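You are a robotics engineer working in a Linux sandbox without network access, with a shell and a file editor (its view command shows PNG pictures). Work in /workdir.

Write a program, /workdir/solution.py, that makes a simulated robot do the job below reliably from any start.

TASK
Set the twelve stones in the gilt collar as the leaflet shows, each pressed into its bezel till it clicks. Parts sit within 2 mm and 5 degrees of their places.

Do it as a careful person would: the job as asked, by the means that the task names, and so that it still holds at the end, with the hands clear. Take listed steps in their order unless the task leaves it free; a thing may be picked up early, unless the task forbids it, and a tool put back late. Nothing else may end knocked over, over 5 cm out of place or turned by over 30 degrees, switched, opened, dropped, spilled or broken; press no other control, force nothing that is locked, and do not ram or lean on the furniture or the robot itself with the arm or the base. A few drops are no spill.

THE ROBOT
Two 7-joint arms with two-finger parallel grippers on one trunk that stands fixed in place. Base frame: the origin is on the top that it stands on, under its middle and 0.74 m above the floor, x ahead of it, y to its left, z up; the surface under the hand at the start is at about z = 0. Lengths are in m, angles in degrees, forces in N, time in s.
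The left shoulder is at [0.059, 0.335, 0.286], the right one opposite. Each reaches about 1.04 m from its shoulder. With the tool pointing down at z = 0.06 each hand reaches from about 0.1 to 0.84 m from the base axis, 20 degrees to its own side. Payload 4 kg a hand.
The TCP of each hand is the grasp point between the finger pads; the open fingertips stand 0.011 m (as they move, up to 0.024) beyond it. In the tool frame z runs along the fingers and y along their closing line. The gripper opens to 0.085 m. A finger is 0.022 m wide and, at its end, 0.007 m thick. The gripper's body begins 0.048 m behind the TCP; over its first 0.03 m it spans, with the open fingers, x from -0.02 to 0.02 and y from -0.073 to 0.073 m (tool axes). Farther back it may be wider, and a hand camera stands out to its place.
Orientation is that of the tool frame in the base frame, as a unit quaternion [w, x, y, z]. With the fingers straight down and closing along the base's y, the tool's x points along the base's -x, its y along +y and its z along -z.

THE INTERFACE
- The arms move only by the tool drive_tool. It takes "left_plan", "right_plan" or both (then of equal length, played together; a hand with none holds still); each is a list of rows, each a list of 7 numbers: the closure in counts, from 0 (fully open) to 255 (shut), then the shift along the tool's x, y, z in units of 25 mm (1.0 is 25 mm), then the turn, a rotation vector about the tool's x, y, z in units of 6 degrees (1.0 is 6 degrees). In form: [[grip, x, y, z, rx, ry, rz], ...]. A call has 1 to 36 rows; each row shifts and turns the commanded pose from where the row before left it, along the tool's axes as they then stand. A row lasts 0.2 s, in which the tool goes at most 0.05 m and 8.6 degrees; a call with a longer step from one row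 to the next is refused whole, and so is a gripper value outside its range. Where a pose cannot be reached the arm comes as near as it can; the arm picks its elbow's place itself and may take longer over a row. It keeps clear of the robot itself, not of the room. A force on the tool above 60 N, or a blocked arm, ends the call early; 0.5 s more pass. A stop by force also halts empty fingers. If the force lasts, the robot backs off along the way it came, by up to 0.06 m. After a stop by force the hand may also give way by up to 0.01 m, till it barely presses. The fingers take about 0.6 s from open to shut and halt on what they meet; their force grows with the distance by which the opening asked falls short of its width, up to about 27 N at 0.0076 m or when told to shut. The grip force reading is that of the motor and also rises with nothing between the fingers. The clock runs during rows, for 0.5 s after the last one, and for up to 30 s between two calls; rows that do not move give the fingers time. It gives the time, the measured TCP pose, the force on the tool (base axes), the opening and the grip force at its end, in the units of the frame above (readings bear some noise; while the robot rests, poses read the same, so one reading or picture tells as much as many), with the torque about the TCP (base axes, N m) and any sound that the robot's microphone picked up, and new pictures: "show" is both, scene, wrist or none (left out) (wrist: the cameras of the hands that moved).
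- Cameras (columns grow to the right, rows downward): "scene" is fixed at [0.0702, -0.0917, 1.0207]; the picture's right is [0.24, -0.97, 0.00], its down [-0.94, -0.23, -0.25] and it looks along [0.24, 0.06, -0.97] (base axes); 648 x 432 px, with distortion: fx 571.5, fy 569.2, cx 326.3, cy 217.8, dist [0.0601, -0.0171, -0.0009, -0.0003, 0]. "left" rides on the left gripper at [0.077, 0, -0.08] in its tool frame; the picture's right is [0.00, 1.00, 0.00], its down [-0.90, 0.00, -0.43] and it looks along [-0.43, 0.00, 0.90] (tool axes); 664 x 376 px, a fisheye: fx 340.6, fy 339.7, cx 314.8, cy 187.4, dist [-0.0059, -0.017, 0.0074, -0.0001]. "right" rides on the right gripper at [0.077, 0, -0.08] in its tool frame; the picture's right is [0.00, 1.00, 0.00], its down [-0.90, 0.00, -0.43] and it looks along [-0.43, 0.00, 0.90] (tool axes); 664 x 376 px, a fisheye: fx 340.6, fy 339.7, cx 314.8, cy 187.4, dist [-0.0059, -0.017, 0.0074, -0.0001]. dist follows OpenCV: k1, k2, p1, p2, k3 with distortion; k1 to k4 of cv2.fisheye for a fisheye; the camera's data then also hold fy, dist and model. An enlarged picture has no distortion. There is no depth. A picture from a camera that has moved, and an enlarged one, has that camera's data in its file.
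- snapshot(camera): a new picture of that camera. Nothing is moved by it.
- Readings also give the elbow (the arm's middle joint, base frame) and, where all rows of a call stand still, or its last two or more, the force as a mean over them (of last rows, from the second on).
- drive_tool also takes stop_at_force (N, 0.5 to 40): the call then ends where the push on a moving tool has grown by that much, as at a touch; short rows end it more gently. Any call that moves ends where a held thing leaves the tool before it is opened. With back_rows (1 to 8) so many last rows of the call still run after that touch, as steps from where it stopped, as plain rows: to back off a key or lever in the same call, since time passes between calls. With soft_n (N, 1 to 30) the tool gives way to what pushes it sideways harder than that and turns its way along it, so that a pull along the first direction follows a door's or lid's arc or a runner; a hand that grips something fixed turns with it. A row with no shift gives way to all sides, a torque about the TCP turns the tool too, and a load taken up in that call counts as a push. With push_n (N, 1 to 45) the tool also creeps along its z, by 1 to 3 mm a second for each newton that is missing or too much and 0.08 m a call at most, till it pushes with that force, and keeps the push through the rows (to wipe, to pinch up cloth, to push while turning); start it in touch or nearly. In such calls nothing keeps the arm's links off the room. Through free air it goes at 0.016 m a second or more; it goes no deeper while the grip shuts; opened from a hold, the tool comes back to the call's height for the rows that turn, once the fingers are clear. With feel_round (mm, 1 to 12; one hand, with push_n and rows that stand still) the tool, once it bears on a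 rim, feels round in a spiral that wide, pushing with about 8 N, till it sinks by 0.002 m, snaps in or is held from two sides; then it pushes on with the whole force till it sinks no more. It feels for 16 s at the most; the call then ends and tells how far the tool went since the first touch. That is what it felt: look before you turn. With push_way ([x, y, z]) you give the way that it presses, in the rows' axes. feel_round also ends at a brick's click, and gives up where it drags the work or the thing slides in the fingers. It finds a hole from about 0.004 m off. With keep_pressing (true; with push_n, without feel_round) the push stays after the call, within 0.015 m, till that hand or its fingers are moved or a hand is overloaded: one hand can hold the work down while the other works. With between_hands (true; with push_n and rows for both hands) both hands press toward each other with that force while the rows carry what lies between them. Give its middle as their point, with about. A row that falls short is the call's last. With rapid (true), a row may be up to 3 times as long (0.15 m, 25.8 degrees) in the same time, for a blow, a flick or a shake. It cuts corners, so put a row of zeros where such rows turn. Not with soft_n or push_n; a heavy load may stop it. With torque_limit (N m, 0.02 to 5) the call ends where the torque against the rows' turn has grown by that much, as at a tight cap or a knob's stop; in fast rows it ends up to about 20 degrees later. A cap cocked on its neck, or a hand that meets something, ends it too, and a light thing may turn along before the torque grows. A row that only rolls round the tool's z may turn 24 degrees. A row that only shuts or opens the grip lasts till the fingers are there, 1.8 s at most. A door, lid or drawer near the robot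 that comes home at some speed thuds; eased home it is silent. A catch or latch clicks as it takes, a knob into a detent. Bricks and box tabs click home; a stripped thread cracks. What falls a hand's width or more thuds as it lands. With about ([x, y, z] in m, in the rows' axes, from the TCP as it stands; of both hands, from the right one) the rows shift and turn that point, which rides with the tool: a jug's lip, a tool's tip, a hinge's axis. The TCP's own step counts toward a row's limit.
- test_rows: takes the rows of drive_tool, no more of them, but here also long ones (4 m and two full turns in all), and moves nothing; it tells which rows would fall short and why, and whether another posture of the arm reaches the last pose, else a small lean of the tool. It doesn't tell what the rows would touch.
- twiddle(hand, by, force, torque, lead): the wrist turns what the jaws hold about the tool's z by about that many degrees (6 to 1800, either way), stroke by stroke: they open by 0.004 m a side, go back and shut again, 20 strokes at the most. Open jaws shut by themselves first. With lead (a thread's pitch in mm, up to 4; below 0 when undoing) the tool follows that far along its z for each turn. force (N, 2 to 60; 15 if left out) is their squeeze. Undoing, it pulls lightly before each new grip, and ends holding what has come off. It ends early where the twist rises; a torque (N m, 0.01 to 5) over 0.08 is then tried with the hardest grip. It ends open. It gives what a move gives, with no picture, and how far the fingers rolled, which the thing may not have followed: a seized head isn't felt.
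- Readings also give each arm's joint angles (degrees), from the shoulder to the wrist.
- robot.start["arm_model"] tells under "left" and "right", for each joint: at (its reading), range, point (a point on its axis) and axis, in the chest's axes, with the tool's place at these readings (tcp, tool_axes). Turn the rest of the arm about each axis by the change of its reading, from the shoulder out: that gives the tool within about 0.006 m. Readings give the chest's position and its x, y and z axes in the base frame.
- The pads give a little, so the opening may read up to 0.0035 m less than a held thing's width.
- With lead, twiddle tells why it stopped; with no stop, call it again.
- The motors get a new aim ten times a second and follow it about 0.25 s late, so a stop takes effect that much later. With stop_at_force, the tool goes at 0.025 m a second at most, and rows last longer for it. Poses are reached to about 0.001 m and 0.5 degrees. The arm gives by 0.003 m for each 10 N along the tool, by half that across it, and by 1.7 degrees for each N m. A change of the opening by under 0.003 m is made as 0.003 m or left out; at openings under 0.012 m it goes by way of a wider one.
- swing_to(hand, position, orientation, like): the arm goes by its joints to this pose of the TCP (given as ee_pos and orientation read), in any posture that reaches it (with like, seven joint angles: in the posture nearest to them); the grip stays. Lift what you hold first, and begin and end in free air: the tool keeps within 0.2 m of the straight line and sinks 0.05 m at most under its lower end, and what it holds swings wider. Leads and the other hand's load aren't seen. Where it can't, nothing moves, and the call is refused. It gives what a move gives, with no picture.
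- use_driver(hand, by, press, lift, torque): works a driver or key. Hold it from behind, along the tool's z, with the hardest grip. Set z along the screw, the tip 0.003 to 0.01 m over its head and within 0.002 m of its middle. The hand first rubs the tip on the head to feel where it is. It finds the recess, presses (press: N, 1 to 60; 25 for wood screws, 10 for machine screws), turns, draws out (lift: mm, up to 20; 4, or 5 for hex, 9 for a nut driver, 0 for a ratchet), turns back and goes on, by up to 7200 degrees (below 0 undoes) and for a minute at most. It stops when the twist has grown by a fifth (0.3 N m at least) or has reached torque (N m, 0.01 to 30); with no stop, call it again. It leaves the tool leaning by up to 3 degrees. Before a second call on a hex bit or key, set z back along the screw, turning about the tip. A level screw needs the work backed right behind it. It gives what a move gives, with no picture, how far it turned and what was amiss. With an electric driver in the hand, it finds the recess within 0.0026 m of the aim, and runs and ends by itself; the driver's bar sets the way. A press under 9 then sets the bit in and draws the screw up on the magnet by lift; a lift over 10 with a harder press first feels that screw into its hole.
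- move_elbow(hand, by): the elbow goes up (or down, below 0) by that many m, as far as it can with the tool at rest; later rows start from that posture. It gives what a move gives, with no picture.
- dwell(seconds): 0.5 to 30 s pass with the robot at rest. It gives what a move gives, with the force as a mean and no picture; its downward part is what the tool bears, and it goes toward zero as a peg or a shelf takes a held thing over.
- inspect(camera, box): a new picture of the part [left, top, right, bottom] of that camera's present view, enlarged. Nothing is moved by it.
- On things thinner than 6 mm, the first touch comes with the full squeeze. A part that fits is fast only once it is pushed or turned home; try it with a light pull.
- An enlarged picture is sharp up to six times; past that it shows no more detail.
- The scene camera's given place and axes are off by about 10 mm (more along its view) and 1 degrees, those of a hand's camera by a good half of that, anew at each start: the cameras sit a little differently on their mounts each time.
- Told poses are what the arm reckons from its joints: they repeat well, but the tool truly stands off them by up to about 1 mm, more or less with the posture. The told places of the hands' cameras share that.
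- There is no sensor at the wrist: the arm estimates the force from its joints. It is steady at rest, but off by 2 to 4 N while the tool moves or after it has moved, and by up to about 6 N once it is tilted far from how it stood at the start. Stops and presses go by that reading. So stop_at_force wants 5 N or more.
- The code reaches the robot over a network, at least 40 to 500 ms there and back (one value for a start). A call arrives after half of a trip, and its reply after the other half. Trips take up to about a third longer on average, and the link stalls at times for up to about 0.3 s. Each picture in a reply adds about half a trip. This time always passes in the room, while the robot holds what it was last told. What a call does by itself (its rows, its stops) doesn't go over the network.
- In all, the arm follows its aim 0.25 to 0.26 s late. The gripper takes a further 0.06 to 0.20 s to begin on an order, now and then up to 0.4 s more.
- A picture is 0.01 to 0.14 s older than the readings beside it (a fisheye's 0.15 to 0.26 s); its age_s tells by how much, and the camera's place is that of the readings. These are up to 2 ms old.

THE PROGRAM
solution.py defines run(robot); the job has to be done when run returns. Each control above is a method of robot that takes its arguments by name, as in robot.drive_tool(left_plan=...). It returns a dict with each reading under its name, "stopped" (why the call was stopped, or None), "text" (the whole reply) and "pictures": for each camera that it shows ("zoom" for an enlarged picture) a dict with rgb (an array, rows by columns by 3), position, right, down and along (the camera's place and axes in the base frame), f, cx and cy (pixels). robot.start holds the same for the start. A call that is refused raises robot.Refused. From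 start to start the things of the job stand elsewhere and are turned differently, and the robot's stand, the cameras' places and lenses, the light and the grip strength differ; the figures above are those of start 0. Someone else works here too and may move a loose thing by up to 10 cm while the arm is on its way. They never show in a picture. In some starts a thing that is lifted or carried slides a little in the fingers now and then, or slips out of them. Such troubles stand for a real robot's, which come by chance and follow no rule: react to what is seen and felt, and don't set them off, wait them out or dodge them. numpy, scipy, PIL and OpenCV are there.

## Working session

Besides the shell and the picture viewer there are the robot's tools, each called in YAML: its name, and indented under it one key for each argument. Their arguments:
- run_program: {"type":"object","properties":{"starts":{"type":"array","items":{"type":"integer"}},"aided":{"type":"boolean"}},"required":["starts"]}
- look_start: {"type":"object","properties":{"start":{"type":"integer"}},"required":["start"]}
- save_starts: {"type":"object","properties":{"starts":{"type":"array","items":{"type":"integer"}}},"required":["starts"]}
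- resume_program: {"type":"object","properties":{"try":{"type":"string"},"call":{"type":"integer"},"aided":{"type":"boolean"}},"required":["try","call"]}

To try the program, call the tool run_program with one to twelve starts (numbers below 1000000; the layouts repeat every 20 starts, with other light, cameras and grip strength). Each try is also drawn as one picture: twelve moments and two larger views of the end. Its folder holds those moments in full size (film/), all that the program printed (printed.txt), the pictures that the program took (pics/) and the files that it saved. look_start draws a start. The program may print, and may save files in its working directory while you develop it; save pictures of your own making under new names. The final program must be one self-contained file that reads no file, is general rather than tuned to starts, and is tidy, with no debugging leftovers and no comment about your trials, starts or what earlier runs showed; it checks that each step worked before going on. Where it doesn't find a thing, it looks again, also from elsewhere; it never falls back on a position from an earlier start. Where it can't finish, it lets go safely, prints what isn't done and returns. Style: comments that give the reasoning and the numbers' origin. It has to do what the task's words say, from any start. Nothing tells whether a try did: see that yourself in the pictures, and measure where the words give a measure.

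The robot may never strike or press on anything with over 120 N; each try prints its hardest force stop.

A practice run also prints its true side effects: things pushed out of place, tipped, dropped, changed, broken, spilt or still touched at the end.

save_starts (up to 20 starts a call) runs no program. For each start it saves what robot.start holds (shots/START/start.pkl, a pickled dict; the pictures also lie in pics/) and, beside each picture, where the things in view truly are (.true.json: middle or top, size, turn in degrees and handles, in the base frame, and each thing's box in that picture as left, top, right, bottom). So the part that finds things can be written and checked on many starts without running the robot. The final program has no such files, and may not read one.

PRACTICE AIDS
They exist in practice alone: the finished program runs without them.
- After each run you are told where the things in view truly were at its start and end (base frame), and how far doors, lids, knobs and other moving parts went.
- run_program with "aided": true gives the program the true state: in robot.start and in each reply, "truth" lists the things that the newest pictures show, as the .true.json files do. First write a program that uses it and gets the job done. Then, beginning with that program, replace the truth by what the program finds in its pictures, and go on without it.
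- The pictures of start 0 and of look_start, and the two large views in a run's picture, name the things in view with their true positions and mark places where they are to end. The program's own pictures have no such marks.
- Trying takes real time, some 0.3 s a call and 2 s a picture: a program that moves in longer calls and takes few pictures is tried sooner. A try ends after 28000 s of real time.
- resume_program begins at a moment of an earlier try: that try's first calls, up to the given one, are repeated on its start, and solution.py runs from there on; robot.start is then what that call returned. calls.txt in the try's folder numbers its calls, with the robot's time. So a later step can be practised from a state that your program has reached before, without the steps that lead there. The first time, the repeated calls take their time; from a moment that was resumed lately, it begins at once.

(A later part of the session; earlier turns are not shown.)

```bash
cd /workdir; cat src/p5_job.py
```

```text
# ----------------------------------------------------------------------------------- the job

# Where the camera looks for stones, in the jig's frame: u, v, height, and the hand's yaw. The
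# first four cover the table round the jig; the rest see it again from other sides and nearer.
SURVEY = [(0.05, -0.2, 0.35, 0), (-0.17, -0.18, 0.35, 0), (-0.17, 0.18, 0.35, 0),
          (0.05, 0.2, 0.35, 0), (0.1, 0.0, 0.33, 0), (-0.12, 0.0, 0.4, 0),
          (-0.05, -0.33, 0.3, 90), (-0.2, -0.12, 0.28, 90), (-0.2, 0.12, 0.28, 90),
          (-0.05, 0.33, 0.3, 90), (-0.3, -0.15, 0.35, 0), (-0.3, 0.15, 0.35, 0)]


def opening_for(stone):
    """The fingers leave 6 mm a side round a stone on the table; on the jig there is room for 3."""
    return 2 * stone.kind.radius + (6 * MM if stone.foot[2] > 0 else 12 * MM)


class Job:
    def __init__(self, robot):
        self.robot = robot
        self.hands = [Hand(robot, 'right'), Hand(robot, 'left')]
        self.hand = None      # the one at work; the other is parked
        self.jig = None
        self.leaflet = None
        self.loose = []       # the stones seen lying about
        self.done = []        # the bezels whose stones have clicked home
        self.held = None      # the foot of the held stone, in the tool frame
        self.lost = []        # where stones were last, that have been moved or have slipped
        self.failed = []      # (hand, place) of each attempt to take a stone that did not work

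    # ---- the room

    def other(self, hand):
        return self.hands[hand is self.hands[0]]

    def fixtures(self, hand):
        """The robot, with the other arm as it stands while this hand works, the jig and the leaflet."""
        room = Room()
        room.add_trunk()
        for each in self.hands:
            column = each.arm.column
            room.add_post(column, 0.05, column[2])
            room.rods.append((column - 0.02 * UP, column + 0.02 * UP, 0.075))
        other = self.other(hand)
        angles = other.parked if other is self.hand else other.angles()
        if angles is not None:
            tcp, tool, points, _ = other.arm.forward(angles[None])
            chain = [*points[0, [1, 3, 5]], tcp[0], tcp[0] + tool[0] @ CAMERA]
            room.rods += [(start, end, 0.07) for start, end in zip(chain, chain[1:])]
        if self.jig:
            room.add_jig(self.jig)
        if self.leaflet:
            room.add_easel(self.leaflet, -LEAFLET_HALF_WIDTH, LEAFLET_HALF_WIDTH)
        return room

    def room(self, hand, but=None):
        """All that is or may be in the hand's way, but one stone."""
        room, jig = self.fixtures(hand), self.jig
        # The wall is behind the leaflet, and other work stands along it and far to the sides.
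        room.add_box(jig.origin, jig.axes, (0.355, -2, 0), (2, 2, 2))
        room.add_easel(Frame(*jig.to_base([0.2 if self.leaflet else 0.14, 0, 0])[:2], jig.yaw), -2, 2)
        for near, far in ((0.46, 2), (-2, -0.46)):
            room.add_easel(Frame(*jig.to_base([0.16, 0, 0])[:2], jig.yaw), near, far)
        for near, far in ((0.58, 2), (-2, -0.58)):
            room.add_box(jig.origin, jig.axes, (-2, near, 0), (2, far, 0.2))
        for stone in self.loose + [Stone(bezel.kind, self.seat(bezel)) for bezel in self.done]:
            if stone is not but:
                room.add_post(stone.foot, stone.kind.radius, stone.foot[2] + stone.kind.height)
        return room

    def seat(self, bezel):
        """The middle of a bezel's floor."""
        return self.jig.to_base([bezel.u, bezel.v, FLOOR])

    def reach(self, hand, routes, costs, but=None):
        """Take the hand to the start of one of the routes; returns that route."""
        order = [k for k in np.argsort(costs) if hand.arm.may_reach(routes[k]).all()][:60]
        if not order:
            raise Trouble(f'{routes[0, 0, :3].round(3)} is out of the {hand.name} arm\'s reach')
        hub = self.jig.to_base([-0.03, 0, 0]) if self.jig else np.array([0.35, 0, 0])
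        routes = routes[order]
        return routes[hand.reach(routes, costs[order], self.room(hand, but), hub)]

    def park(self, hand):
        """Take a hand up and out to its own side."""
        side = np.sign(hand.arm.column[1])
        choices = grid((90, 70, 110, 130, 50), (0.38, 0.28), np.arange(0, 360, 60))
        bearing, radius, yaw = np.radians(choices[:, 0]), choices[:, 1], choices[:, 2]
        poses = np.column_stack([hand.arm.column[0] + radius * np.cos(bearing),
                                 hand.arm.column[1] + radius * np.sin(bearing) * side,
                                 np.full(len(yaw), 0.42), yaw, 0 * yaw])
        clear = hand_gap(poses, hand_body(FULL_OPENING), self.room(hand)) > 0.02
        costs = abs(choices[:, 0] - 90) / 50 + (0.38 - radius) * 4
        self.reach(hand, poses[clear, None], costs[clear])
        hand.parked = hand.angles()

    def use(self, hand):
        """Make a hand the one at work."""
        if hand is not self.hand:
            self.park(self.other(hand))
            self.hand = hand
        if hand.jig is None:
            self.calibrate()
        self.jig = hand.jig

    # ---- looking

    def aim_camera(self, target, distance, yaws, pitch):
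        """Point the camera at a target, with the hand at or near one of the yaws."""
        choices = grid(yaws, (0, 15, -15, 30, -30), (0, 12, -12))
        turns = np.column_stack([self.jig.yaw + choices[:, 0] + choices[:, 1], pitch + choices[:, 2]])
        poses = poses_for(target, turns, CAMERA + distance * CAMERA_ALONG)
        self.reach(self.hand, poses[:, None], abs(choices[:, 1:]).sum(1) / 40)

    def locate_jig(self):
        """Find the jig roughly: in the first pictures, or else from raised and turned hands."""
        def search(pictures):
            return max((find_jig(View(picture), Frame(0.35, 0, 0), 0.35, np.arange(-180, 180, 5))
                        for picture in pictures), key=lambda match: match[1])

        jig, score = search(self.robot.start['pictures'].values())
        for hand in self.hands:
            hand.rise(0.1)
        for turn in (0, 25, -50):
            if score > 0.7:
                break
            for hand in self.hands:
                hand.move(hand.pose() + [-0.04, 0, 0, turn, 8])
            jig, score = search([hand.look().picture for hand in self.hands]
                                + [self.robot.snapshot(camera='scene')['pictures']['scene']])
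        if score < 0.55:
            raise Trouble('the jig is not in sight')
        self.jig = jig

    def calibrate(self):
        """Find the camera's true mount, and the jig, from views of the felt with the hand turned
        and leaning in different ways."""
        hand, jig, sights = self.hand, self.jig, []
        hand.open_to(FULL_OPENING)
        for yaw, pitch, distance in ((0, 20, 0.3), (60, 0, 0.27), (120, 25, 0.3), (170, 5, 0.28),
                                     (90, 10, 0.32), (30, 10, 0.33), (0, 0, 0.3)):
            middle = jig.to_base([0, 0, BOARD[2]])
            try:
                self.aim_camera(middle, distance, (yaw, -yaw), pitch)
            except Trouble:
                continue
            picture = hand.look_round(middle, 0.16).picture
            edges = measure_felt(picture, hand.mount, jig)
            if edges is None:
                continue
            sights.append((picture, edges))
            hand.mount, jig, misfit = fit_mount(sights, jig)
            if misfit > 3.5:   # one of the sights is wrong, and it may be any of them
                hand.mount, jig, sights = np.zeros(6), self.jig, []
            elif len(sights) == 1:
                self.jig = jig if self.other(hand).jig is None else self.jig
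            elif len(sights) == 4:
                hand.jig = jig
                return
        hand.doubt += 3
        raise Trouble(f'the {hand.name} camera does not get enough clear views of the jig')

    def locate_leaflet(self):
        """Without a sure match, the room keeps the leaflet's place free right behind the jig."""
        for left, pitch in ((0, -12), (0.08, -20), (-0.08, -5)):
            self.aim_camera(self.jig.to_base([0.2, left, 0.12]), 0.4, (0,), pitch)
            foot, score = find_leaflet(self.hand.look(), self.jig)
            if score > 0.4:
                self.leaflet = foot
                return

    def ground(self, point):
        """The height of what a stone would stand on at a point."""
        u, v, _ = self.jig.from_base(point)
        if abs(u) > BOARD[0] or abs(v) > BOARD[1]:
            return 0.0
        if np.hypot(u - DISC_U, v) < DISC_RADIUS:
            return JIG_TOP
        return FLOOR if np.hypot((u + 0.02) / 0.086, v / 0.104) < 1 and u < 0.022 else BOARD[2]

    def stones_in(self, view, middle, half):
        """The stones that a picture shows within half (m) of a point, but those that are set."""
        hand, room, found = self.hand, self.fixtures(self.hand), []
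        taken = [Stone(bezel.kind, self.seat(bezel)) for bezel in self.done]
        taken += [Stone(WHITE, place) for place in self.jig.to_base(SCREWS)]   # they look alike

        def hidden(points):
            return room.hides(points, view.origin) | hand.in_own_way(points, view.origin)

        for kind, point in round_spots(view, middle, half):
            # A stone on the jig is higher up along the same line of sight.
            sight = (view.origin - point) / (view.origin[2] - point[2])
            height = self.ground(point) and self.ground(point + sight * FLOOR)
            foot = point + sight * height - point[2] * UP
            if any(norm((foot - other.foot)[:2]) < other.kind.radius + 0.5 * kind.radius
                   for other in found + taken):
                continue
            stone, score = fit_stone(view, Stone(kind, foot), 5 * MM, hidden)
            # Empty bezels and screws are round too, but hardly differ from what is round them.
            needed = 0.15 if kind is WHITE and height == 0 else 0.85
            if score > 0.38 and contrast(view, stone) > needed:
                found.append(stone)
        return found

    def note_stones(self, view, middle, half):
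        """Add the stones that a picture shows to the loose ones, in place of older sightings."""
        seen = self.stones_in(view, middle, half)
        self.loose = [old for old in self.loose
                      if all(norm((old.foot - new.foot)[:2]) > old.kind.radius + new.kind.radius
                             for new in seen)] + seen
        return seen

    def look_from(self, u, v, height, yaw):
        """Look down on the table from about this place in the jig's frame."""
        choices = grid((0, 180), (0, 20, -20), (0, 0.06), (1, 0.7))
        places = np.column_stack([u + 0 * choices[:, 0], v * choices[:, 3], height + choices[:, 2]])
        # At a pitch of 15 degrees the part of the picture that is free of the fingers faces down.
        turns = np.column_stack([self.jig.yaw + yaw + choices[:, 0] + choices[:, 1], 15 + 0 * places[:, 0]])
        poses = poses_for(self.jig.to_base(places), turns, CAMERA)
        costs = abs(choices[:, 1]) / 50 + choices[:, 2] * 6 + (1 - choices[:, 3]) * 2
        self.reach(self.hand, poses[:, None], costs)
        middle = self.hand.lens['cx']
        view = self.hand.look([middle - 205, 0, middle + 205, 310])
        self.note_stones(view, view.origin, 0.3)

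    def missing(self):
        wanted = [bezel.kind for bezel in BEZELS if bezel not in self.done]
        seen = [stone.kind for stone in self.loose]
        return [kind for kind in KINDS if seen.count(kind) < wanted.count(kind)]

    def survey(self, at_least=0):
        """Look over the table till all stones that are still to be set are seen."""
        self.hand.open_to(FULL_OPENING)
        first = [(*self.jig.from_base(place)[:2], 0.26, 0) for place in self.lost]
        self.lost = []
        for number, viewpoint in enumerate(first + SURVEY):
            if number >= at_least and not self.missing():
                return
            try:
                self.look_from(*viewpoint)
            except Trouble:
                continue

    def find(self, kind):
        """Look for what was lost; with no stone of this kind in sight, with both cameras."""
        def none_seen():
            return not any(stone.kind is kind for stone in self.loose)

        if self.lost or none_seen():
            self.survey()
        if none_seen():
            self.use(self.other(self.hand))
            self.survey()

    # ---- taking a stone

    def grasps(self, hand, stone):
        """Routes (over the stone, at the stone) for gripping it, and their costs. Where room is
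        tight the pads sit off its middle, or the hand leans, which means a second grip later."""
        yaw, pitch, offset = grid(np.arange(0, 360, 15), np.arange(-40, 41, 10), (0, 3, -3, 6, -6)).T
        tips = np.column_stack([offset * MM, 0 * yaw, tip_reach(2 * stone.kind.radius) + 0 * yaw])
        poses = poses_for(stone.foot + TIP_HEIGHT * UP, np.column_stack([yaw, pitch]), tips)
        routes = np.stack([raised(poses, CARRY_HEIGHT - stone.foot[2]), poses], 1)
        room, body = self.room(hand, stone), hand_body(opening_for(stone))
        gaps = np.minimum(hand_gap(poses, body, room), hand_gap(routes[:, 0], body, room))
        costs = (0.08 * abs(offset) + (pitch != 0) * (1.5 + 0.02 * abs(pitch))
                 + 1.5 * ramp(gaps, 4 * MM, 0) + abs(wrap(yaw - hand.pose()[3])) / 2000)
        good = (gaps > 0) & hand.arm.may_reach(poses) & hand.arm.may_reach(routes[:, 0])
        order = [k for k in np.argsort(costs) if good[k]][:60]
        return routes[order], costs[order]

    def choose(self, kind):
        """The stone of this kind, and the hand, with the easiest grip."""
        best = (np.inf, None, None)
        for hand in (self.hand, self.other(self.hand)):
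            for stone in self.loose:
                change = (hand is not self.hand) + hand.doubt + 1.5 * sum(
                    who is hand and norm(place - stone.foot) < 0.01 for who, place in self.failed)
                if stone.kind is not kind or best[0] < change + 1.0:
                    continue
                routes, costs = self.grasps(hand, stone)
                if len(routes) == 0:
                    continue
                options = hand.options_by_swing(routes, costs, self.room(hand, stone),
                                                hand_body(opening_for(stone)))
                if options and options[0][0] + change < best[0]:
                    best = (options[0][0] + change, stone, hand)
        if best[1] is None:
            raise Trouble(f'no {kind.name} stone is seen where a hand can grip it')
        return best[1:]

    def forget(self, stone):
        self.loose = [each for each in self.loose if each is not stone]

    def go_over(self, stone):
        routes, costs = self.grasps(self.hand, stone)
        if len(routes) == 0:
            raise Trouble(f'there is no room to grip the {stone.kind.name} stone')
        return self.reach(self.hand, routes, costs, stone)

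    def look_again(self, stone):
        """The stone as seen from right above it, for it may have been moved."""
        self.forget(stone)
        view = self.hand.look_round(stone.foot, 0.055)
        seen = self.note_stones(view, stone.foot, 0.07)
        for each in sorted(seen, key=lambda each: norm(each.foot - stone.foot)):
            if each.kind is stone.kind and norm(each.foot - stone.foot) < 0.02:
                return each
        self.lost.append(stone.foot)
        raise Trouble(f'the {stone.kind.name} stone is no longer where it was')

    def pick(self, stone):
        """Grip the stone and lift it to the carrying height."""
        hand, kind = self.hand, stone.kind
        hand.open_to(opening_for(stone))
        self.go_over(stone)
        stone = self.look_again(stone)
        over, at = self.go_over(stone)
        if hand.move(at, stride=5 * MM, stop_at_force=8):
            raise Trouble(f'the fingers met something on the way down to the {kind.name} stone')
        hand.settle()
        hand.shut()
        self.forget(stone)
        place, turn = hand.measured()
        self.held = turn.inv().apply(stone.foot - place) * [1, 0, 1]   # the fingers centre it
        self.check_grip(kind)
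        hand.move(over)
        self.check_grip(kind)

    def check_grip(self, kind):
        if abs(self.hand.read('width') - 2 * kind.radius) > 2 * MM:
            self.held = None
            self.lost.append(self.hand.read('ee_pos'))
            raise Trouble(f'the {kind.name} stone is not between the fingers')

    def empty_hand(self, kind):
        """After a failed step: go up to the carrying height, and put down what is still held."""
        hand = self.hand
        if self.held is not None:
            self.check_grip(kind)
        elif hand.squeeze:
            hand.open_to(float(hand.read('width')) + 5 * MM)
        missing = CARRY_HEIGHT + tip_reach(0.02) - hand.pose()[2]
        if missing > 0:
            hand.rise(missing + TIP_HEIGHT)
        if self.held is not None:
            self.put_down(kind)

    def put_down(self, kind):
        """Stand the held stone on a free part of the table, where a plain grip can take it."""
        hand = self.hand
        spots = self.jig.to_base(grid(np.arange(-0.2, 0.07, 0.03), np.arange(-0.3, 0.31, 0.03), [0]))
        room = self.room(hand)
        upright = np.column_stack([spots + 0.03 * UP, np.zeros((len(spots), 2))])
        low = np.array([room.distance(spots + way * 0.035 + 0.01 * UP) for way in circle(12)]).min(0)
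        free = ((low > 0.009) & (room.distance(spots + 0.01 * UP) > 0.009)
                & (room.distance(spots + 0.12 * UP) > 0.1) & hand.arm.may_reach(upright))
        here = hand.pose()
        spots = spots[free][np.argsort(norm(spots[free] - here[:3]))[:5]]
        if len(spots) == 0:
            raise Trouble('there is no free place to put a stone down')
        number, yaw = grid(range(len(spots)), here[3] + np.arange(-180, 180, 30)).T
        places = spots[number.astype(int)]
        poses = poses_for(places, np.column_stack([yaw, here[4] + 0 * yaw]), self.held)
        routes = np.stack([raised(poses, CARRY_HEIGHT), poses], 1)
        over, at = self.reach(hand, routes, 0.05 * number + abs(yaw - here[3]) / 1000)
        self.check_grip(kind)
        hand.move(raised(at, 8 * MM))
        hand.move(raised(at, -3 * MM), stride=1.5 * MM, stop_at_force=5)
        place, turn = hand.measured()
        self.loose.append(Stone(kind, (place + turn.apply(self.held)) * [1, 1, 0]))
        hand.open_to(2 * kind.radius + 12 * MM)
        self.held = None
        hand.move(over)
        hand.settle()

    # ---- setting a stone

    def carry_to(self, bezel):
        """Carry the stone to just short of its bezel, so that the camera sees both, with the
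        fingers turned to where they have most room beside the neighbours."""
        hand, seat = self.hand, self.seat(bezel)
        turns = grid(np.arange(0, 360, 15), [0])
        seated = poses_for(seat, turns, self.held)
        gaps = hand_gap(seated, hand_body(2 * bezel.kind.radius + 5 * MM), self.room(hand))
        short = poses_for(seat, turns, self.held + [2 * bezel.kind.radius - 5 * MM, 0, 0])
        lift = CARRY_HEIGHT - FLOOR
        routes = np.stack([raised(short, lift), raised(seated, lift), raised(seated, 2 * MM)], 1)
        good = gaps > 0
        if not good.any():
            raise Trouble(f'there is no room for the fingers at the {bezel.kind.name} bezel')
        self.reach(hand, routes[good], 2 * ramp(gaps[good], 4 * MM, 0))
        self.check_grip(bezel.kind)

    def see_bezel(self, bezel):
        """The middle of the bezel's floor, and where the stone now sits in the fingers. Both come
        from one picture, so that what is left of the camera's error cancels."""
        hand, seat, kind = self.hand, self.seat(bezel), bezel.kind
        place, turn = hand.measured()
        foot = place + turn.apply(self.held)
        view = hand.look_round(0.6 * seat + 0.4 * foot, 0.048)
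        stone, score = fit_stone(view, Stone(kind, foot), 8 * MM)
        if score < 0.3:
            raise Trouble(f'the {kind.name} stone does not sit straight in the fingers')
        self.held = turn.inv().apply(stone.foot - place)
        seat, score = fit_bezel(view, kind, seat)
        if score < 0.25:
            hand.doubt += 1
            raise Trouble(f'the {kind.name} bezel is not clearly seen')
        return seat

    def height_of(self, point):
        """How high a point of the tool frame is."""
        place, turn = self.hand.measured()
        return (place + turn.apply(point))[2]

    def press(self, foot, forces):
        """Push harder step by step till the click; then take the push off. The arm gives by
        0.3 mm for each newton, so its aim is that far too deep by then. A stone stops 1.7 mm short
        of the floor till it clicks; if it is deeper without a click, it is the fingers that bear."""
        hand = self.hand
        for force in forces:
            if not hand.clicked and (force == forces[0] or self.height_of(foot) > FLOOR - 0.2 * MM):
                hand.rest(8, push_n=force)
        spring = 0.3 * MM * max(hand.read('ft_force')[2], 0)
        hand.drive([[hand.closure(), 0, 0, -spring / 0.05, 0, 0, 0]] * 2)
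        hand.aim, hand.aim_is_stale = hand.measured(), True

    def press_on_dome(self, kind, seat):
        """Press a stone that was let go in its bezel with the tips of the shut fingers."""
        hand, foot = self.hand, np.array([0, 0, tip_reach(0) + kind.height])
        seated = poses_for(seat, hand.pose()[None, 3:], foot)[0]
        hand.move(raised(seated, 12 * MM), stride=5 * MM)
        hand.settle()
        hand.open_to(0.0)
        touched = hand.move(raised(seated, -3 * MM), stride=1.2 * MM, stop_at_force=6)
        if touched and self.height_of(foot) < RIM - 0.5 * MM:
            self.press(foot, (20, 32, 45))

    def insert(self, bezel):
        """Lower the held stone into its bezel and press it home."""
        hand, kind = self.hand, bezel.kind
        self.carry_to(bezel)
        seat = self.see_bezel(bezel)
        seated = poses_for(seat, hand.pose()[None, 3:], self.held)[0]
        hand.follow([raised(seated, CARRY_HEIGHT - FLOOR), raised(seated, 9 * MM)], 0.01)
        self.check_grip(kind)
        hand.settle()
        hand.clicked = False
        hand.move(raised(seated, -3 * MM), stride=1.2 * MM, stop_at_force=6)
        self.check_grip(kind)
        if self.height_of(self.held) > RIM - 0.8 * MM and not hand.clicked:
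            hand.rest(8, push_n=10, feel_round=3)
        self.press(self.held, (15, 25, 35))
        if not hand.clicked and self.height_of(self.held) > RIM - 0.8 * MM:
            raise Trouble(f'the {kind.name} stone does not go into its bezel')
        place, turn = hand.measured()
        seat[:2] = (place + turn.apply(self.held))[:2]
        hand.open_to(2 * kind.radius + 5 * MM)
        self.held = None
        if not hand.clicked:   # it has slid up between the fingers
            self.press_on_dome(kind, seat)
        hand.rise(0.04)
        if not hand.clicked:
            self.lost.append(seat)
            raise Trouble(f'the {kind.name} stone did not click')
        self.done.append(bezel)

    def fill(self, bezel):
        """Set one stone, beginning anew from what is seen whenever a step fails."""
        kind = bezel.kind
        for _ in range(12):
            try:
                self.empty_hand(kind)
                self.find(kind)
                stone, hand = self.choose(kind)
                self.failed.append((hand, stone.foot))
                self.use(hand)
                self.pick(stone)
                self.failed.pop()
                # A stone taken with a leaning hand, or off the jig, is first stood on the table.
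                if abs(hand.pose()[4]) < 3 and stone.foot[2] == 0:
                    self.insert(bezel)
                    return
            except Trouble as trouble:
                print(f'Trying again: {trouble}.')
        self.empty_hand(kind)
        raise Trouble(f'a {kind.name} stone could not be set')

    def work(self):
        self.locate_jig()
        # The arm that stands farther from the wall has more room.
        first, second = sorted(self.hands, key=lambda hand: (
            hand.doubt > 1.5, round(self.jig.from_base(hand.arm.column)[0], 1)))
        try:
            self.use(first)
        except Trouble as trouble:
            print(f'Trying the other hand: {trouble}.')
            self.use(second)
        self.locate_leaflet()
        self.survey(at_least=4)
        for bezel in BEZELS:
            self.fill(bezel)

    def check(self):
        """Look at the collar, and keep as done only the bezels that are seen to hold their stones."""
        self.hand.open_to(FULL_OPENING)
        middle, unseen = self.jig.to_base([-0.045, 0, RIM]), self.done
        for yaw, pitch in ((0, 20), (90, 10), (180, 10)):
            self.aim_camera(middle, 0.22, (yaw, -yaw), pitch)
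            view = self.hand.look_round(middle, 0.1)
            unseen = [bezel for bezel in unseen if not is_seated(view, bezel.kind, self.seat(bezel))]
            if not unseen:
                break
        self.done = [bezel for bezel in self.done if bezel not in unseen]

    def let_go(self):
        """Leave a hand that could not put its stone down, or is still low, empty and clear."""
        hand = self.hand
        if hand is None:
            return
        if self.held is not None:
            drop = self.height_of(self.held) + 3 * MM
            hand.move(raised(hand.pose(), -drop), stride=3 * MM, stop_at_force=6)
            hand.open_to(hand.opening + 5 * MM)
            self.held = None
        if hand.pose()[2] < 0.1:
            hand.rise(0.12 - hand.pose()[2])


def run(robot):
    job = Job(robot)
    try:
        job.work()
        job.check()
    except (Trouble, robot.Refused) as trouble:
        print(f'Stopped: {trouble}.')
    job.let_go()
    left = [bezel.kind.name for bezel in BEZELS if bezel not in job.done]
    print(f'Not set: {", ".join(left)}.' if left else 'All twelve stones are set.')
```

```bash
cd /workdir; cat src/p2_view.py src/p3_stone.py
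```

```text
# ------------------------------------------------------------------------------------ seeing

class View:
    """A picture and its camera. mount corrects the told place and axes, in the camera's axes."""

    def __init__(self, picture, mount=np.zeros(6)):
        self.picture = picture
        self.rgb = picture['rgb']
        told = np.array([picture['right'], picture['down'], picture['along']]).T
        self.origin = np.array(picture['position']) + told @ mount[:3]
        self.axes = told @ Rotation.from_rotvec(mount[3:]).as_matrix()

    @cached_property
    def tones(self):
        """Brightness, yellow over blue and red over green, as logarithms, so that steps in them
        do not change with the light. Yellow weighs most: a white stone is just 7 % creamier than
        the table, but is so in any shadow."""
        mix = np.array([[1, 1, 1], [6, 6, -12], [3, -3, 0]], np.float32) / 3
        return np.log(self.rgb.astype(np.float32) + 15) @ mix.T

    def project(self, points):
        picture = self.picture
        x, y, z = np.moveaxis((points - self.origin) @ self.axes, -1, 0)
        if picture.get('model') == 'fisheye':
            aside = np.hypot(x, y) + 1e-12
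            angle = np.minimum(np.arctan2(aside, z), 1.5)
            scale = angle * np.polyval([*picture['dist'][::-1], 1], angle ** 2) / aside
            x, y = x * scale, y * scale
        else:
            x, y = (np.clip(w / np.maximum(z, 1e-6), -3, 3) for w in (x, y))
            if 'dist' in picture:
                k1, k2, p1, p2, k3 = picture['dist']
                r2 = np.minimum(x * x + y * y, 1.0)
                scale = np.polyval([k3, k2, k1, 1], r2)
                x, y = (x * scale + 2 * p1 * x * y + p2 * (r2 + 2 * x * x),
                        y * scale + 2 * p2 * x * y + p1 * (r2 + 2 * y * y))
        return np.stack([picture['f'] * x + picture['cx'],
                         picture.get('fy', picture['f']) * y + picture['cy']], -1)

    def shows(self, points, border=2):
        pixels = self.project(points)
        size = np.array(self.rgb.shape[1::-1])
        return ((pixels >= border) & (pixels < size - 1 - border)).all(-1)

    def pixels_per_mm(self, point):
        return self.picture['f'] * MM / norm(point - self.origin)


def sample(image, pixels):
    """The image's values at a 2-D array of pixel positions; 0 outside the image."""
    pixels = pixels.astype(np.float32)
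    return cv2.remap(image, pixels[..., 0], pixels[..., 1], cv2.INTER_LINEAR)


def table_map(frame, half, step, height):
    """Points of a level square round the frame's origin, as rows along u by columns along v."""
    along = np.arange(-round(half / step), round(half / step) + 1) * step
    return frame.to_base(grid(along, along, [height])).reshape(len(along), len(along), 3)


def balanced(rgb):
    """Colours with the cast taken out: table, mat and paper, the least colourful, are grey."""
    image = rgb.astype(np.float32) + 4
    some = image[::4, ::4].reshape(-1, 3)
    tint = some / some.mean(1, keepdims=True)
    grey = (np.ptp(tint, axis=1) < 0.4) & (some.mean(1) > 60)
    return image / np.median(tint[grey], axis=0) if grey.mean() > 0.03 else image


def colour_maps(rgb):
    """For each kind of stone, how much each pixel has its colour (0 to 1)."""
    hue, saturation, value = cv2.split(cv2.cvtColor(balanced(rgb), cv2.COLOR_RGB2HSV))
    vivid = ramp(saturation, 0.22, 0.42) * ramp(value * saturation, 8, 20)
    maps = {kind: vivid * ramp(abs(wrap(hue - kind.hue)), *((20, 12) if kind is RED else (28, 18)))
            for kind in KINDS if kind is not WHITE}
    maps[WHITE] = ramp(saturation, 0.42, 0.3) * ramp(value, 35, 55)
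    return {kind: image.astype(np.float32) for kind, image in maps.items()}


def find_jig(view, guess, reach, turns):
    """Match a plan of the jig, warm wood and dark felt, within reach of the guess and at these
    turns from it. Returns the jig's frame and a score: 2 is a perfect match, 0 is none."""
    step, half = 2.5 * MM, 0.2
    points = table_map(guess, reach + half, step, BOARD[2])
    image = balanced(view.rgb)
    wood = ramp((image[..., 0] - image[..., 2]) / (image[..., 0] + image[..., 2]), 0.1, 0.22)
    light = image.mean(-1)
    dark = ramp(light / np.percentile(light, 70), 0.62, 0.42) * (1 - wood)
    maps = [sample(m.astype(np.float32), view.project(points)) for m in (wood, dark)]
    best = (guess, -1.0)
    for turn in turns:
        u, v, _ = np.moveaxis(table_map(Frame(0, 0, -turn), half, step, 0), -1, 0)
        on_board = np.maximum(abs(u) - BOARD[0], abs(v) - BOARD[1])
        around = (on_board > 0.004) & (on_board < 0.025)
        inner = (abs(u) < FELT[0]) & (abs(v) < FELT[1])
        disc = np.hypot(u - DISC_U, v) < DISC_RADIUS + 0.006
        plate = (np.hypot((u + 0.02) / 0.086, v / 0.104) < 1) & (u < 0.022)
        felt, timber = inner & ~disc & ~plate, ((on_board < 0) & ~inner) | disc
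        score = 0
        for seen, plus, minus in zip(maps, (timber, felt), (felt | around, timber | plate)):
            weights = (plus / plus.sum() - minus / minus.sum()).astype(np.float32)
            score = score + cv2.matchTemplate(seen, weights, cv2.TM_CCORR)
        row, column = np.unravel_index(score.argmax(), score.shape)
        if score[row, column] > best[1]:
            x, y, _ = points[row + len(u) // 2, column + len(u) // 2]
            best = (Frame(x, y, wrap(guess.yaw + turn)), float(score[row, column]))
    return best


def felt_outline():
    """Points on the felt's edge where stops and collar leave it bare, and the way out of it."""
    points, outward = [], []
    for side in (1, -1):
        for v in np.r_[-100:-39:5, 40:101:5] * MM:
            points.append([side * FELT[0], v, FELT[2]])
            outward.append([side, 0, 0])
        for u in np.r_[-100:-64:5, 35:101:5] * MM:
            points.append([u, side * FELT[1], FELT[2]])
            outward.append([0, side, 0])
    return np.array(points), np.array(outward, float)


def edge_normals(view, points, brighter):
    """Pixels of points on level edges, and the unit vectors across them to the brighter side."""
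    pixels = view.project(points)
    along = unit(view.project(points + np.cross(UP, brighter) * MM) - pixels)
    across = view.project(points + brighter * MM) - pixels
    return pixels, unit(across - along * (across * along).sum(-1, keepdims=True))


def find_edges(view, points, brighter, reach):
    """Look across each edge point for the steepest rise in brightness within reach. Returns
    which points have one, its pixel, and the way across."""
    light = gaussian_filter(np.log(view.rgb[..., :2].mean(-1) + 20), 0.9)
    pixels, across = edge_normals(view, points, brighter)
    span = reach / MM * view.pixels_per_mm(points.mean(0)) + 1
    offsets = np.arange(-span, span, 0.2)
    line = pixels[:, None] + across[:, None] * offsets[:, None]
    profile = map_coordinates(light, [line[..., 1], line[..., 0]], order=1, cval=np.nan)
    rise = np.nan_to_num(profile[:, 6:] - profile[:, :-6], nan=-1)
    at = rise.argmax(1)
    found = (rise.max(1) > 0.05) & (rise.min(1) > -1) & (at > 0) & (at < rise.shape[1] - 1)
    return found, (pixels + across * offsets[at + 3, None])[found], across[found]


def displaced(points, move):
    """Points after a small turn move[3:] and a shift move[:3]."""
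    return Rotation.from_rotvec(move[3:]).apply(points) + move[:3]


def measure_felt(picture, mount, guess):
    """The felt's edge in one picture, as find_edges gives it, or None. The camera's place may
    still be a centimetre off, so the outline is free to shift and tilt till it lies on edges."""
    view = View(picture, mount)
    jig, score = find_jig(view, guess, 0.05, np.arange(-6, 6.1, 1.5))
    if score < 0.45:   # in an overexposed picture the wood is white, and only the felt scores
        return None
    outline, outward = felt_outline()

    def misfit(move):
        points = jig.to_base(displaced(outline[found], move))
        off = ((view.project(points) - pixels) * across).sum(1)
        return np.r_[off, move[:3] / 0.02, move[3:] / 0.03]

    move = np.zeros(6)
    for reach in (12 * MM, 6 * MM, 3 * MM, 1.2 * MM):
        points = jig.to_base(displaced(outline, move))
        found, pixels, across = find_edges(view, points, outward @ jig.axes.T, reach)
        move = least_squares(misfit, move, loss='soft_l1', f_scale=0.5, x_scale=0.01).x
    on_edge = abs(misfit(move)[:-6]) < 1.0
    return (found, pixels, across) if on_edge.sum() > 0.6 * len(outline) else None


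def fit_mount(sights, jig):
    """The camera's mount and the jig's frame that explain the felt's edges in all the sights
    (picture, edges), and the largest misfit of a whole sight. All misfits are in units of their
    usual size: half a pixel for an edge; 4 mm and 8 mrad for the mount; and 1 mm and 3 mrad for
    the error of the arm's own reckoning, which differs from sight to sight."""
    outline, _ = felt_outline()

    def misfit(values):
        mount, frame, errors = values[:6], Frame(*values[6:9]), values[9:].reshape(-1, 6)
        offs = []
        for (picture, (found, pixels, across)), error in zip(sights, errors):
            points = frame.to_base(displaced(outline[found], error))
            offs.append(((View(picture, mount).project(points) - pixels) * across).sum(1))
        # The arctangent keeps a few wrong edges from counting much.
        return np.r_[np.arctan(np.concatenate(offs) / 0.5), mount / np.repeat([0.004, 0.008], 3),
                     (errors / np.repeat([0.001, 0.003], 3)).ravel()]

    count = 6 * len(sights)
    fit = least_squares(misfit, np.r_[np.zeros(6), jig.values, np.zeros(count)],
                        x_scale=[0.01] * 8 + [1.0] + [0.01] * count)
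    return fit.x[:6], Frame(*fit.x[6:9]), float(abs(fit.fun[-count:]).max())


def find_leaflet(view, jig):
    """Try the places behind the jig for the one where the leaflet's printed stones fall on their
    colours. Returns the frame of the middle of its foot, and the share of marks that agree."""
    blur = 2.5 * view.pixels_per_mm(jig.to_base([0.2, 0, 0.05]))
    maps = {kind: gaussian_filter(m, blur) for kind, m in colour_maps(view.rgb).items()}
    best = (None, -1.0)
    places = jig.to_base(grid(np.arange(0.12, 0.24, 0.0015), np.arange(-0.16, 0.16, 0.002), [0]))
    lean = np.tan(np.radians(LEAFLET_LEAN))
    for yaw in jig.yaw + np.arange(-10, 10.1, 0.5):
        score = 0
        for kind, left, up in LEAFLET_MARKS:
            mark = Frame(0, 0, yaw).to_base(np.array([up * lean, left, up]) * MM)
            score = score + sample(maps[kind], view.project(places + mark)[None])[0]
        if score.max() / len(LEAFLET_MARKS) > best[1]:
            best = (Frame(*places[score.argmax(), :2], yaw), score.max() / len(LEAFLET_MARKS))
    return best


Stone = namedtuple('Stone', 'kind foot')


def slopes(image, blur):
    """An image's change along columns and along rows, over one width of the blur."""
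    image = cv2.GaussianBlur(image, (0, 0), blur)
    return [np.atleast_3d(np.gradient(image, axis=axis)) * blur for axis in (1, 0)]


def round_spots(view, middle, half):
    """Points, at half a stone's height, round which the picture's edges run in a ring of a
    stone's size, each with its kind, the best first. Only the edges' direction counts, so a white
    stone on the white table shows as well as a red one."""
    points = table_map(Frame(*middle[:2], 0), half, MM, 8 * MM)
    blur = 0.4 * view.pixels_per_mm(middle * [1, 1, 0])
    pixels = view.project(points)
    x, y = slopes(sample(cv2.GaussianBlur(view.tones, (0, 0), blur), pixels), 1.0)
    # Doubling its angle makes an edge's direction the same whichever side is the brighter.
    direction = ((x + 1j * y) ** 2).sum(-1) / ((x * x + y * y).sum(-1) + 0.02 ** 2)
    offsets = np.add.outer(1j * np.arange(-20, 21), np.arange(-20, 21))
    spots = []
    for kind, colour in colour_maps(view.rgb).items():
        ring = abs(abs(offsets) - kind.radius / MM - 0.7) < 1.6
        weights = ring * np.exp(2j * np.angle(offsets)) / ring.sum()
        score = (cv2.filter2D(direction.real, -1, weights.real)
                 + cv2.filter2D(direction.imag, -1, weights.imag))
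        inside = round(1.2 * kind.radius / MM)
        score *= cv2.blur(sample(colour, pixels), (inside, inside)) > 0.5
        peaks = (score > 0.17) & (score >= cv2.dilate(score, np.ones((15, 15))))
        spots += [(score[k], kind, points[k]) for k in zip(*np.nonzero(peaks))]
    return [spot[1:] for spot in sorted(spots, key=lambda spot: -spot[0])]


def best_shift(view, image, points, across, reach, blur):
    """The level shift, within reach, that lays an outline best on the image's edges, and how
    clear these are on average (0 to 1). Each point counts by at most 1, so that a few strong
    edges of other things cannot outvote it. A one-channel image must rise along across; in a
    colour image any change across the outline counts, and any change along it counts against."""
    scale = view.pixels_per_mm(points.mean(0))
    pixels = view.project(points)
    border = int(2 * reach / MM * scale) + 12
    left, top = np.clip(pixels.min(0).astype(int) - border, 0, np.array(image.shape[1::-1]) - 3)
    right, bottom = np.maximum(pixels.max(0).astype(int) + border, [left + 3, top + 3])
    changes = slopes(image[top:bottom, left:right], max(0.9, blur * scale))
    per_shift = np.stack([view.project(points + MM * way) - pixels for way in np.eye(3)[:2]]) / MM
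    best = np.zeros(2)
    for half, step in ((reach, 0.25 * MM), (0.25 * MM, 0.05 * MM)):
        span = np.arange(-half, half + step / 2, step)
        shifts = best + grid(span, span)
        moved = pixels - [left, top] + np.tensordot(shifts, per_shift, 1)
        x, y = (np.atleast_3d(sample(change, moved)) for change in changes)
        rise, drift = x * across[:, :1] + y * across[:, 1:], x * across[:, 1:] - y * across[:, :1]
        if image.ndim == 2:
            score = (rise / (abs(rise) + 0.03)).mean((1, 2))
        else:
            score = ((norm(rise) - norm(drift)) / (norm(rise) + norm(drift) + 0.02)).mean(1)
        best = shifts[score.argmax()]
    return np.r_[best, 0], float(score.max())


def stone_outline(view, stone):
    """The points of an upright stone that bound it in the picture, and the way out at each."""
    radius, height = stone.kind.radius, stone.kind.height
    arc = np.linspace(0, 1.5, 12)
    dome = zip(radius * np.cos(arc), STONE_WALL + (height - STONE_WALL) * np.sin(arc))
    rings = [(radius, STONE_CHAMFER), *dome]
    surface = stone.foot + np.concatenate([circle(96) * r + UP * z for r, z in rings])
    outward = circle(64)[:, :2]
    return surface[(view.project(surface) @ outward.T).argmax(0)], outward


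def fit_stone(view, stone, reach, hidden=None):
    """The stone where its outline fits the picture best, and how clear that outline is. hidden
    tells which points cannot be seen; 60 % of the outline must be left."""
    points, across = stone_outline(view, stone)
    seen = view.shows(points) & ~(hidden(points) if hidden else np.zeros(len(points), bool))
    if seen.mean() < 0.6:
        return stone, 0.0
    shift, score = best_shift(view, view.tones, points[seen], across[seen], reach, 0.25)
    return Stone(stone.kind, stone.foot + shift), score


def contrast(view, stone):
    """By how much a stone's tone differs from that of most of what is round it."""
    points, outward = stone_outline(view, stone)
    pixels = view.project(points)
    middle = pixels.mean(0)
    inner = middle + (pixels - middle) * np.array([0.3, 0.5, 0.7])[:, None, None]
    outer = pixels + outward * np.array([3, 4, 5])[:, None, None] * view.pixels_per_mm(stone.foot)
    tone = np.median(sample(view.tones, inner), axis=(0, 1))
    return float(np.percentile(norm(sample(view.tones, outer).mean(0) - tone), 30))


def is_seated(view, kind, seat):
    """Whether a stone of this kind shows in the bezel at seat."""
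    stone, score = fit_stone(view, Stone(kind, seat), 7 * MM)
    return score > 0.3 and contrast(view, stone) > 0.6


def fit_bezel(view, kind, seat):
    """The middle of an empty bezel's floor, near seat, and how clear its edges are. The gilt
    mirrors the dark hand, so brightness tells little; but the walls, which mirror gilt in gilt,
    are more orange than rim and floor in any light."""
    outward = circle(48)
    sight = seat - view.origin
    facing = outward @ sight / -sight[2]
    far, near, rim = outward[facing > 0.1], outward[facing < -0.1], seat + UP * (RIM - FLOOR)
    points = np.concatenate([rim + outward * (kind.radius + MOUTH),
                             seat + far * (kind.radius + THROAT),
                             rim + near * (kind.radius + LIP)])
    _, across = edge_normals(view, points, np.concatenate([outward, -far, -near]))
    shift, score = best_shift(view, -view.tones[..., 1] / 4, points, across, 9 * MM, 0.13)
    return seat + shift, score
```

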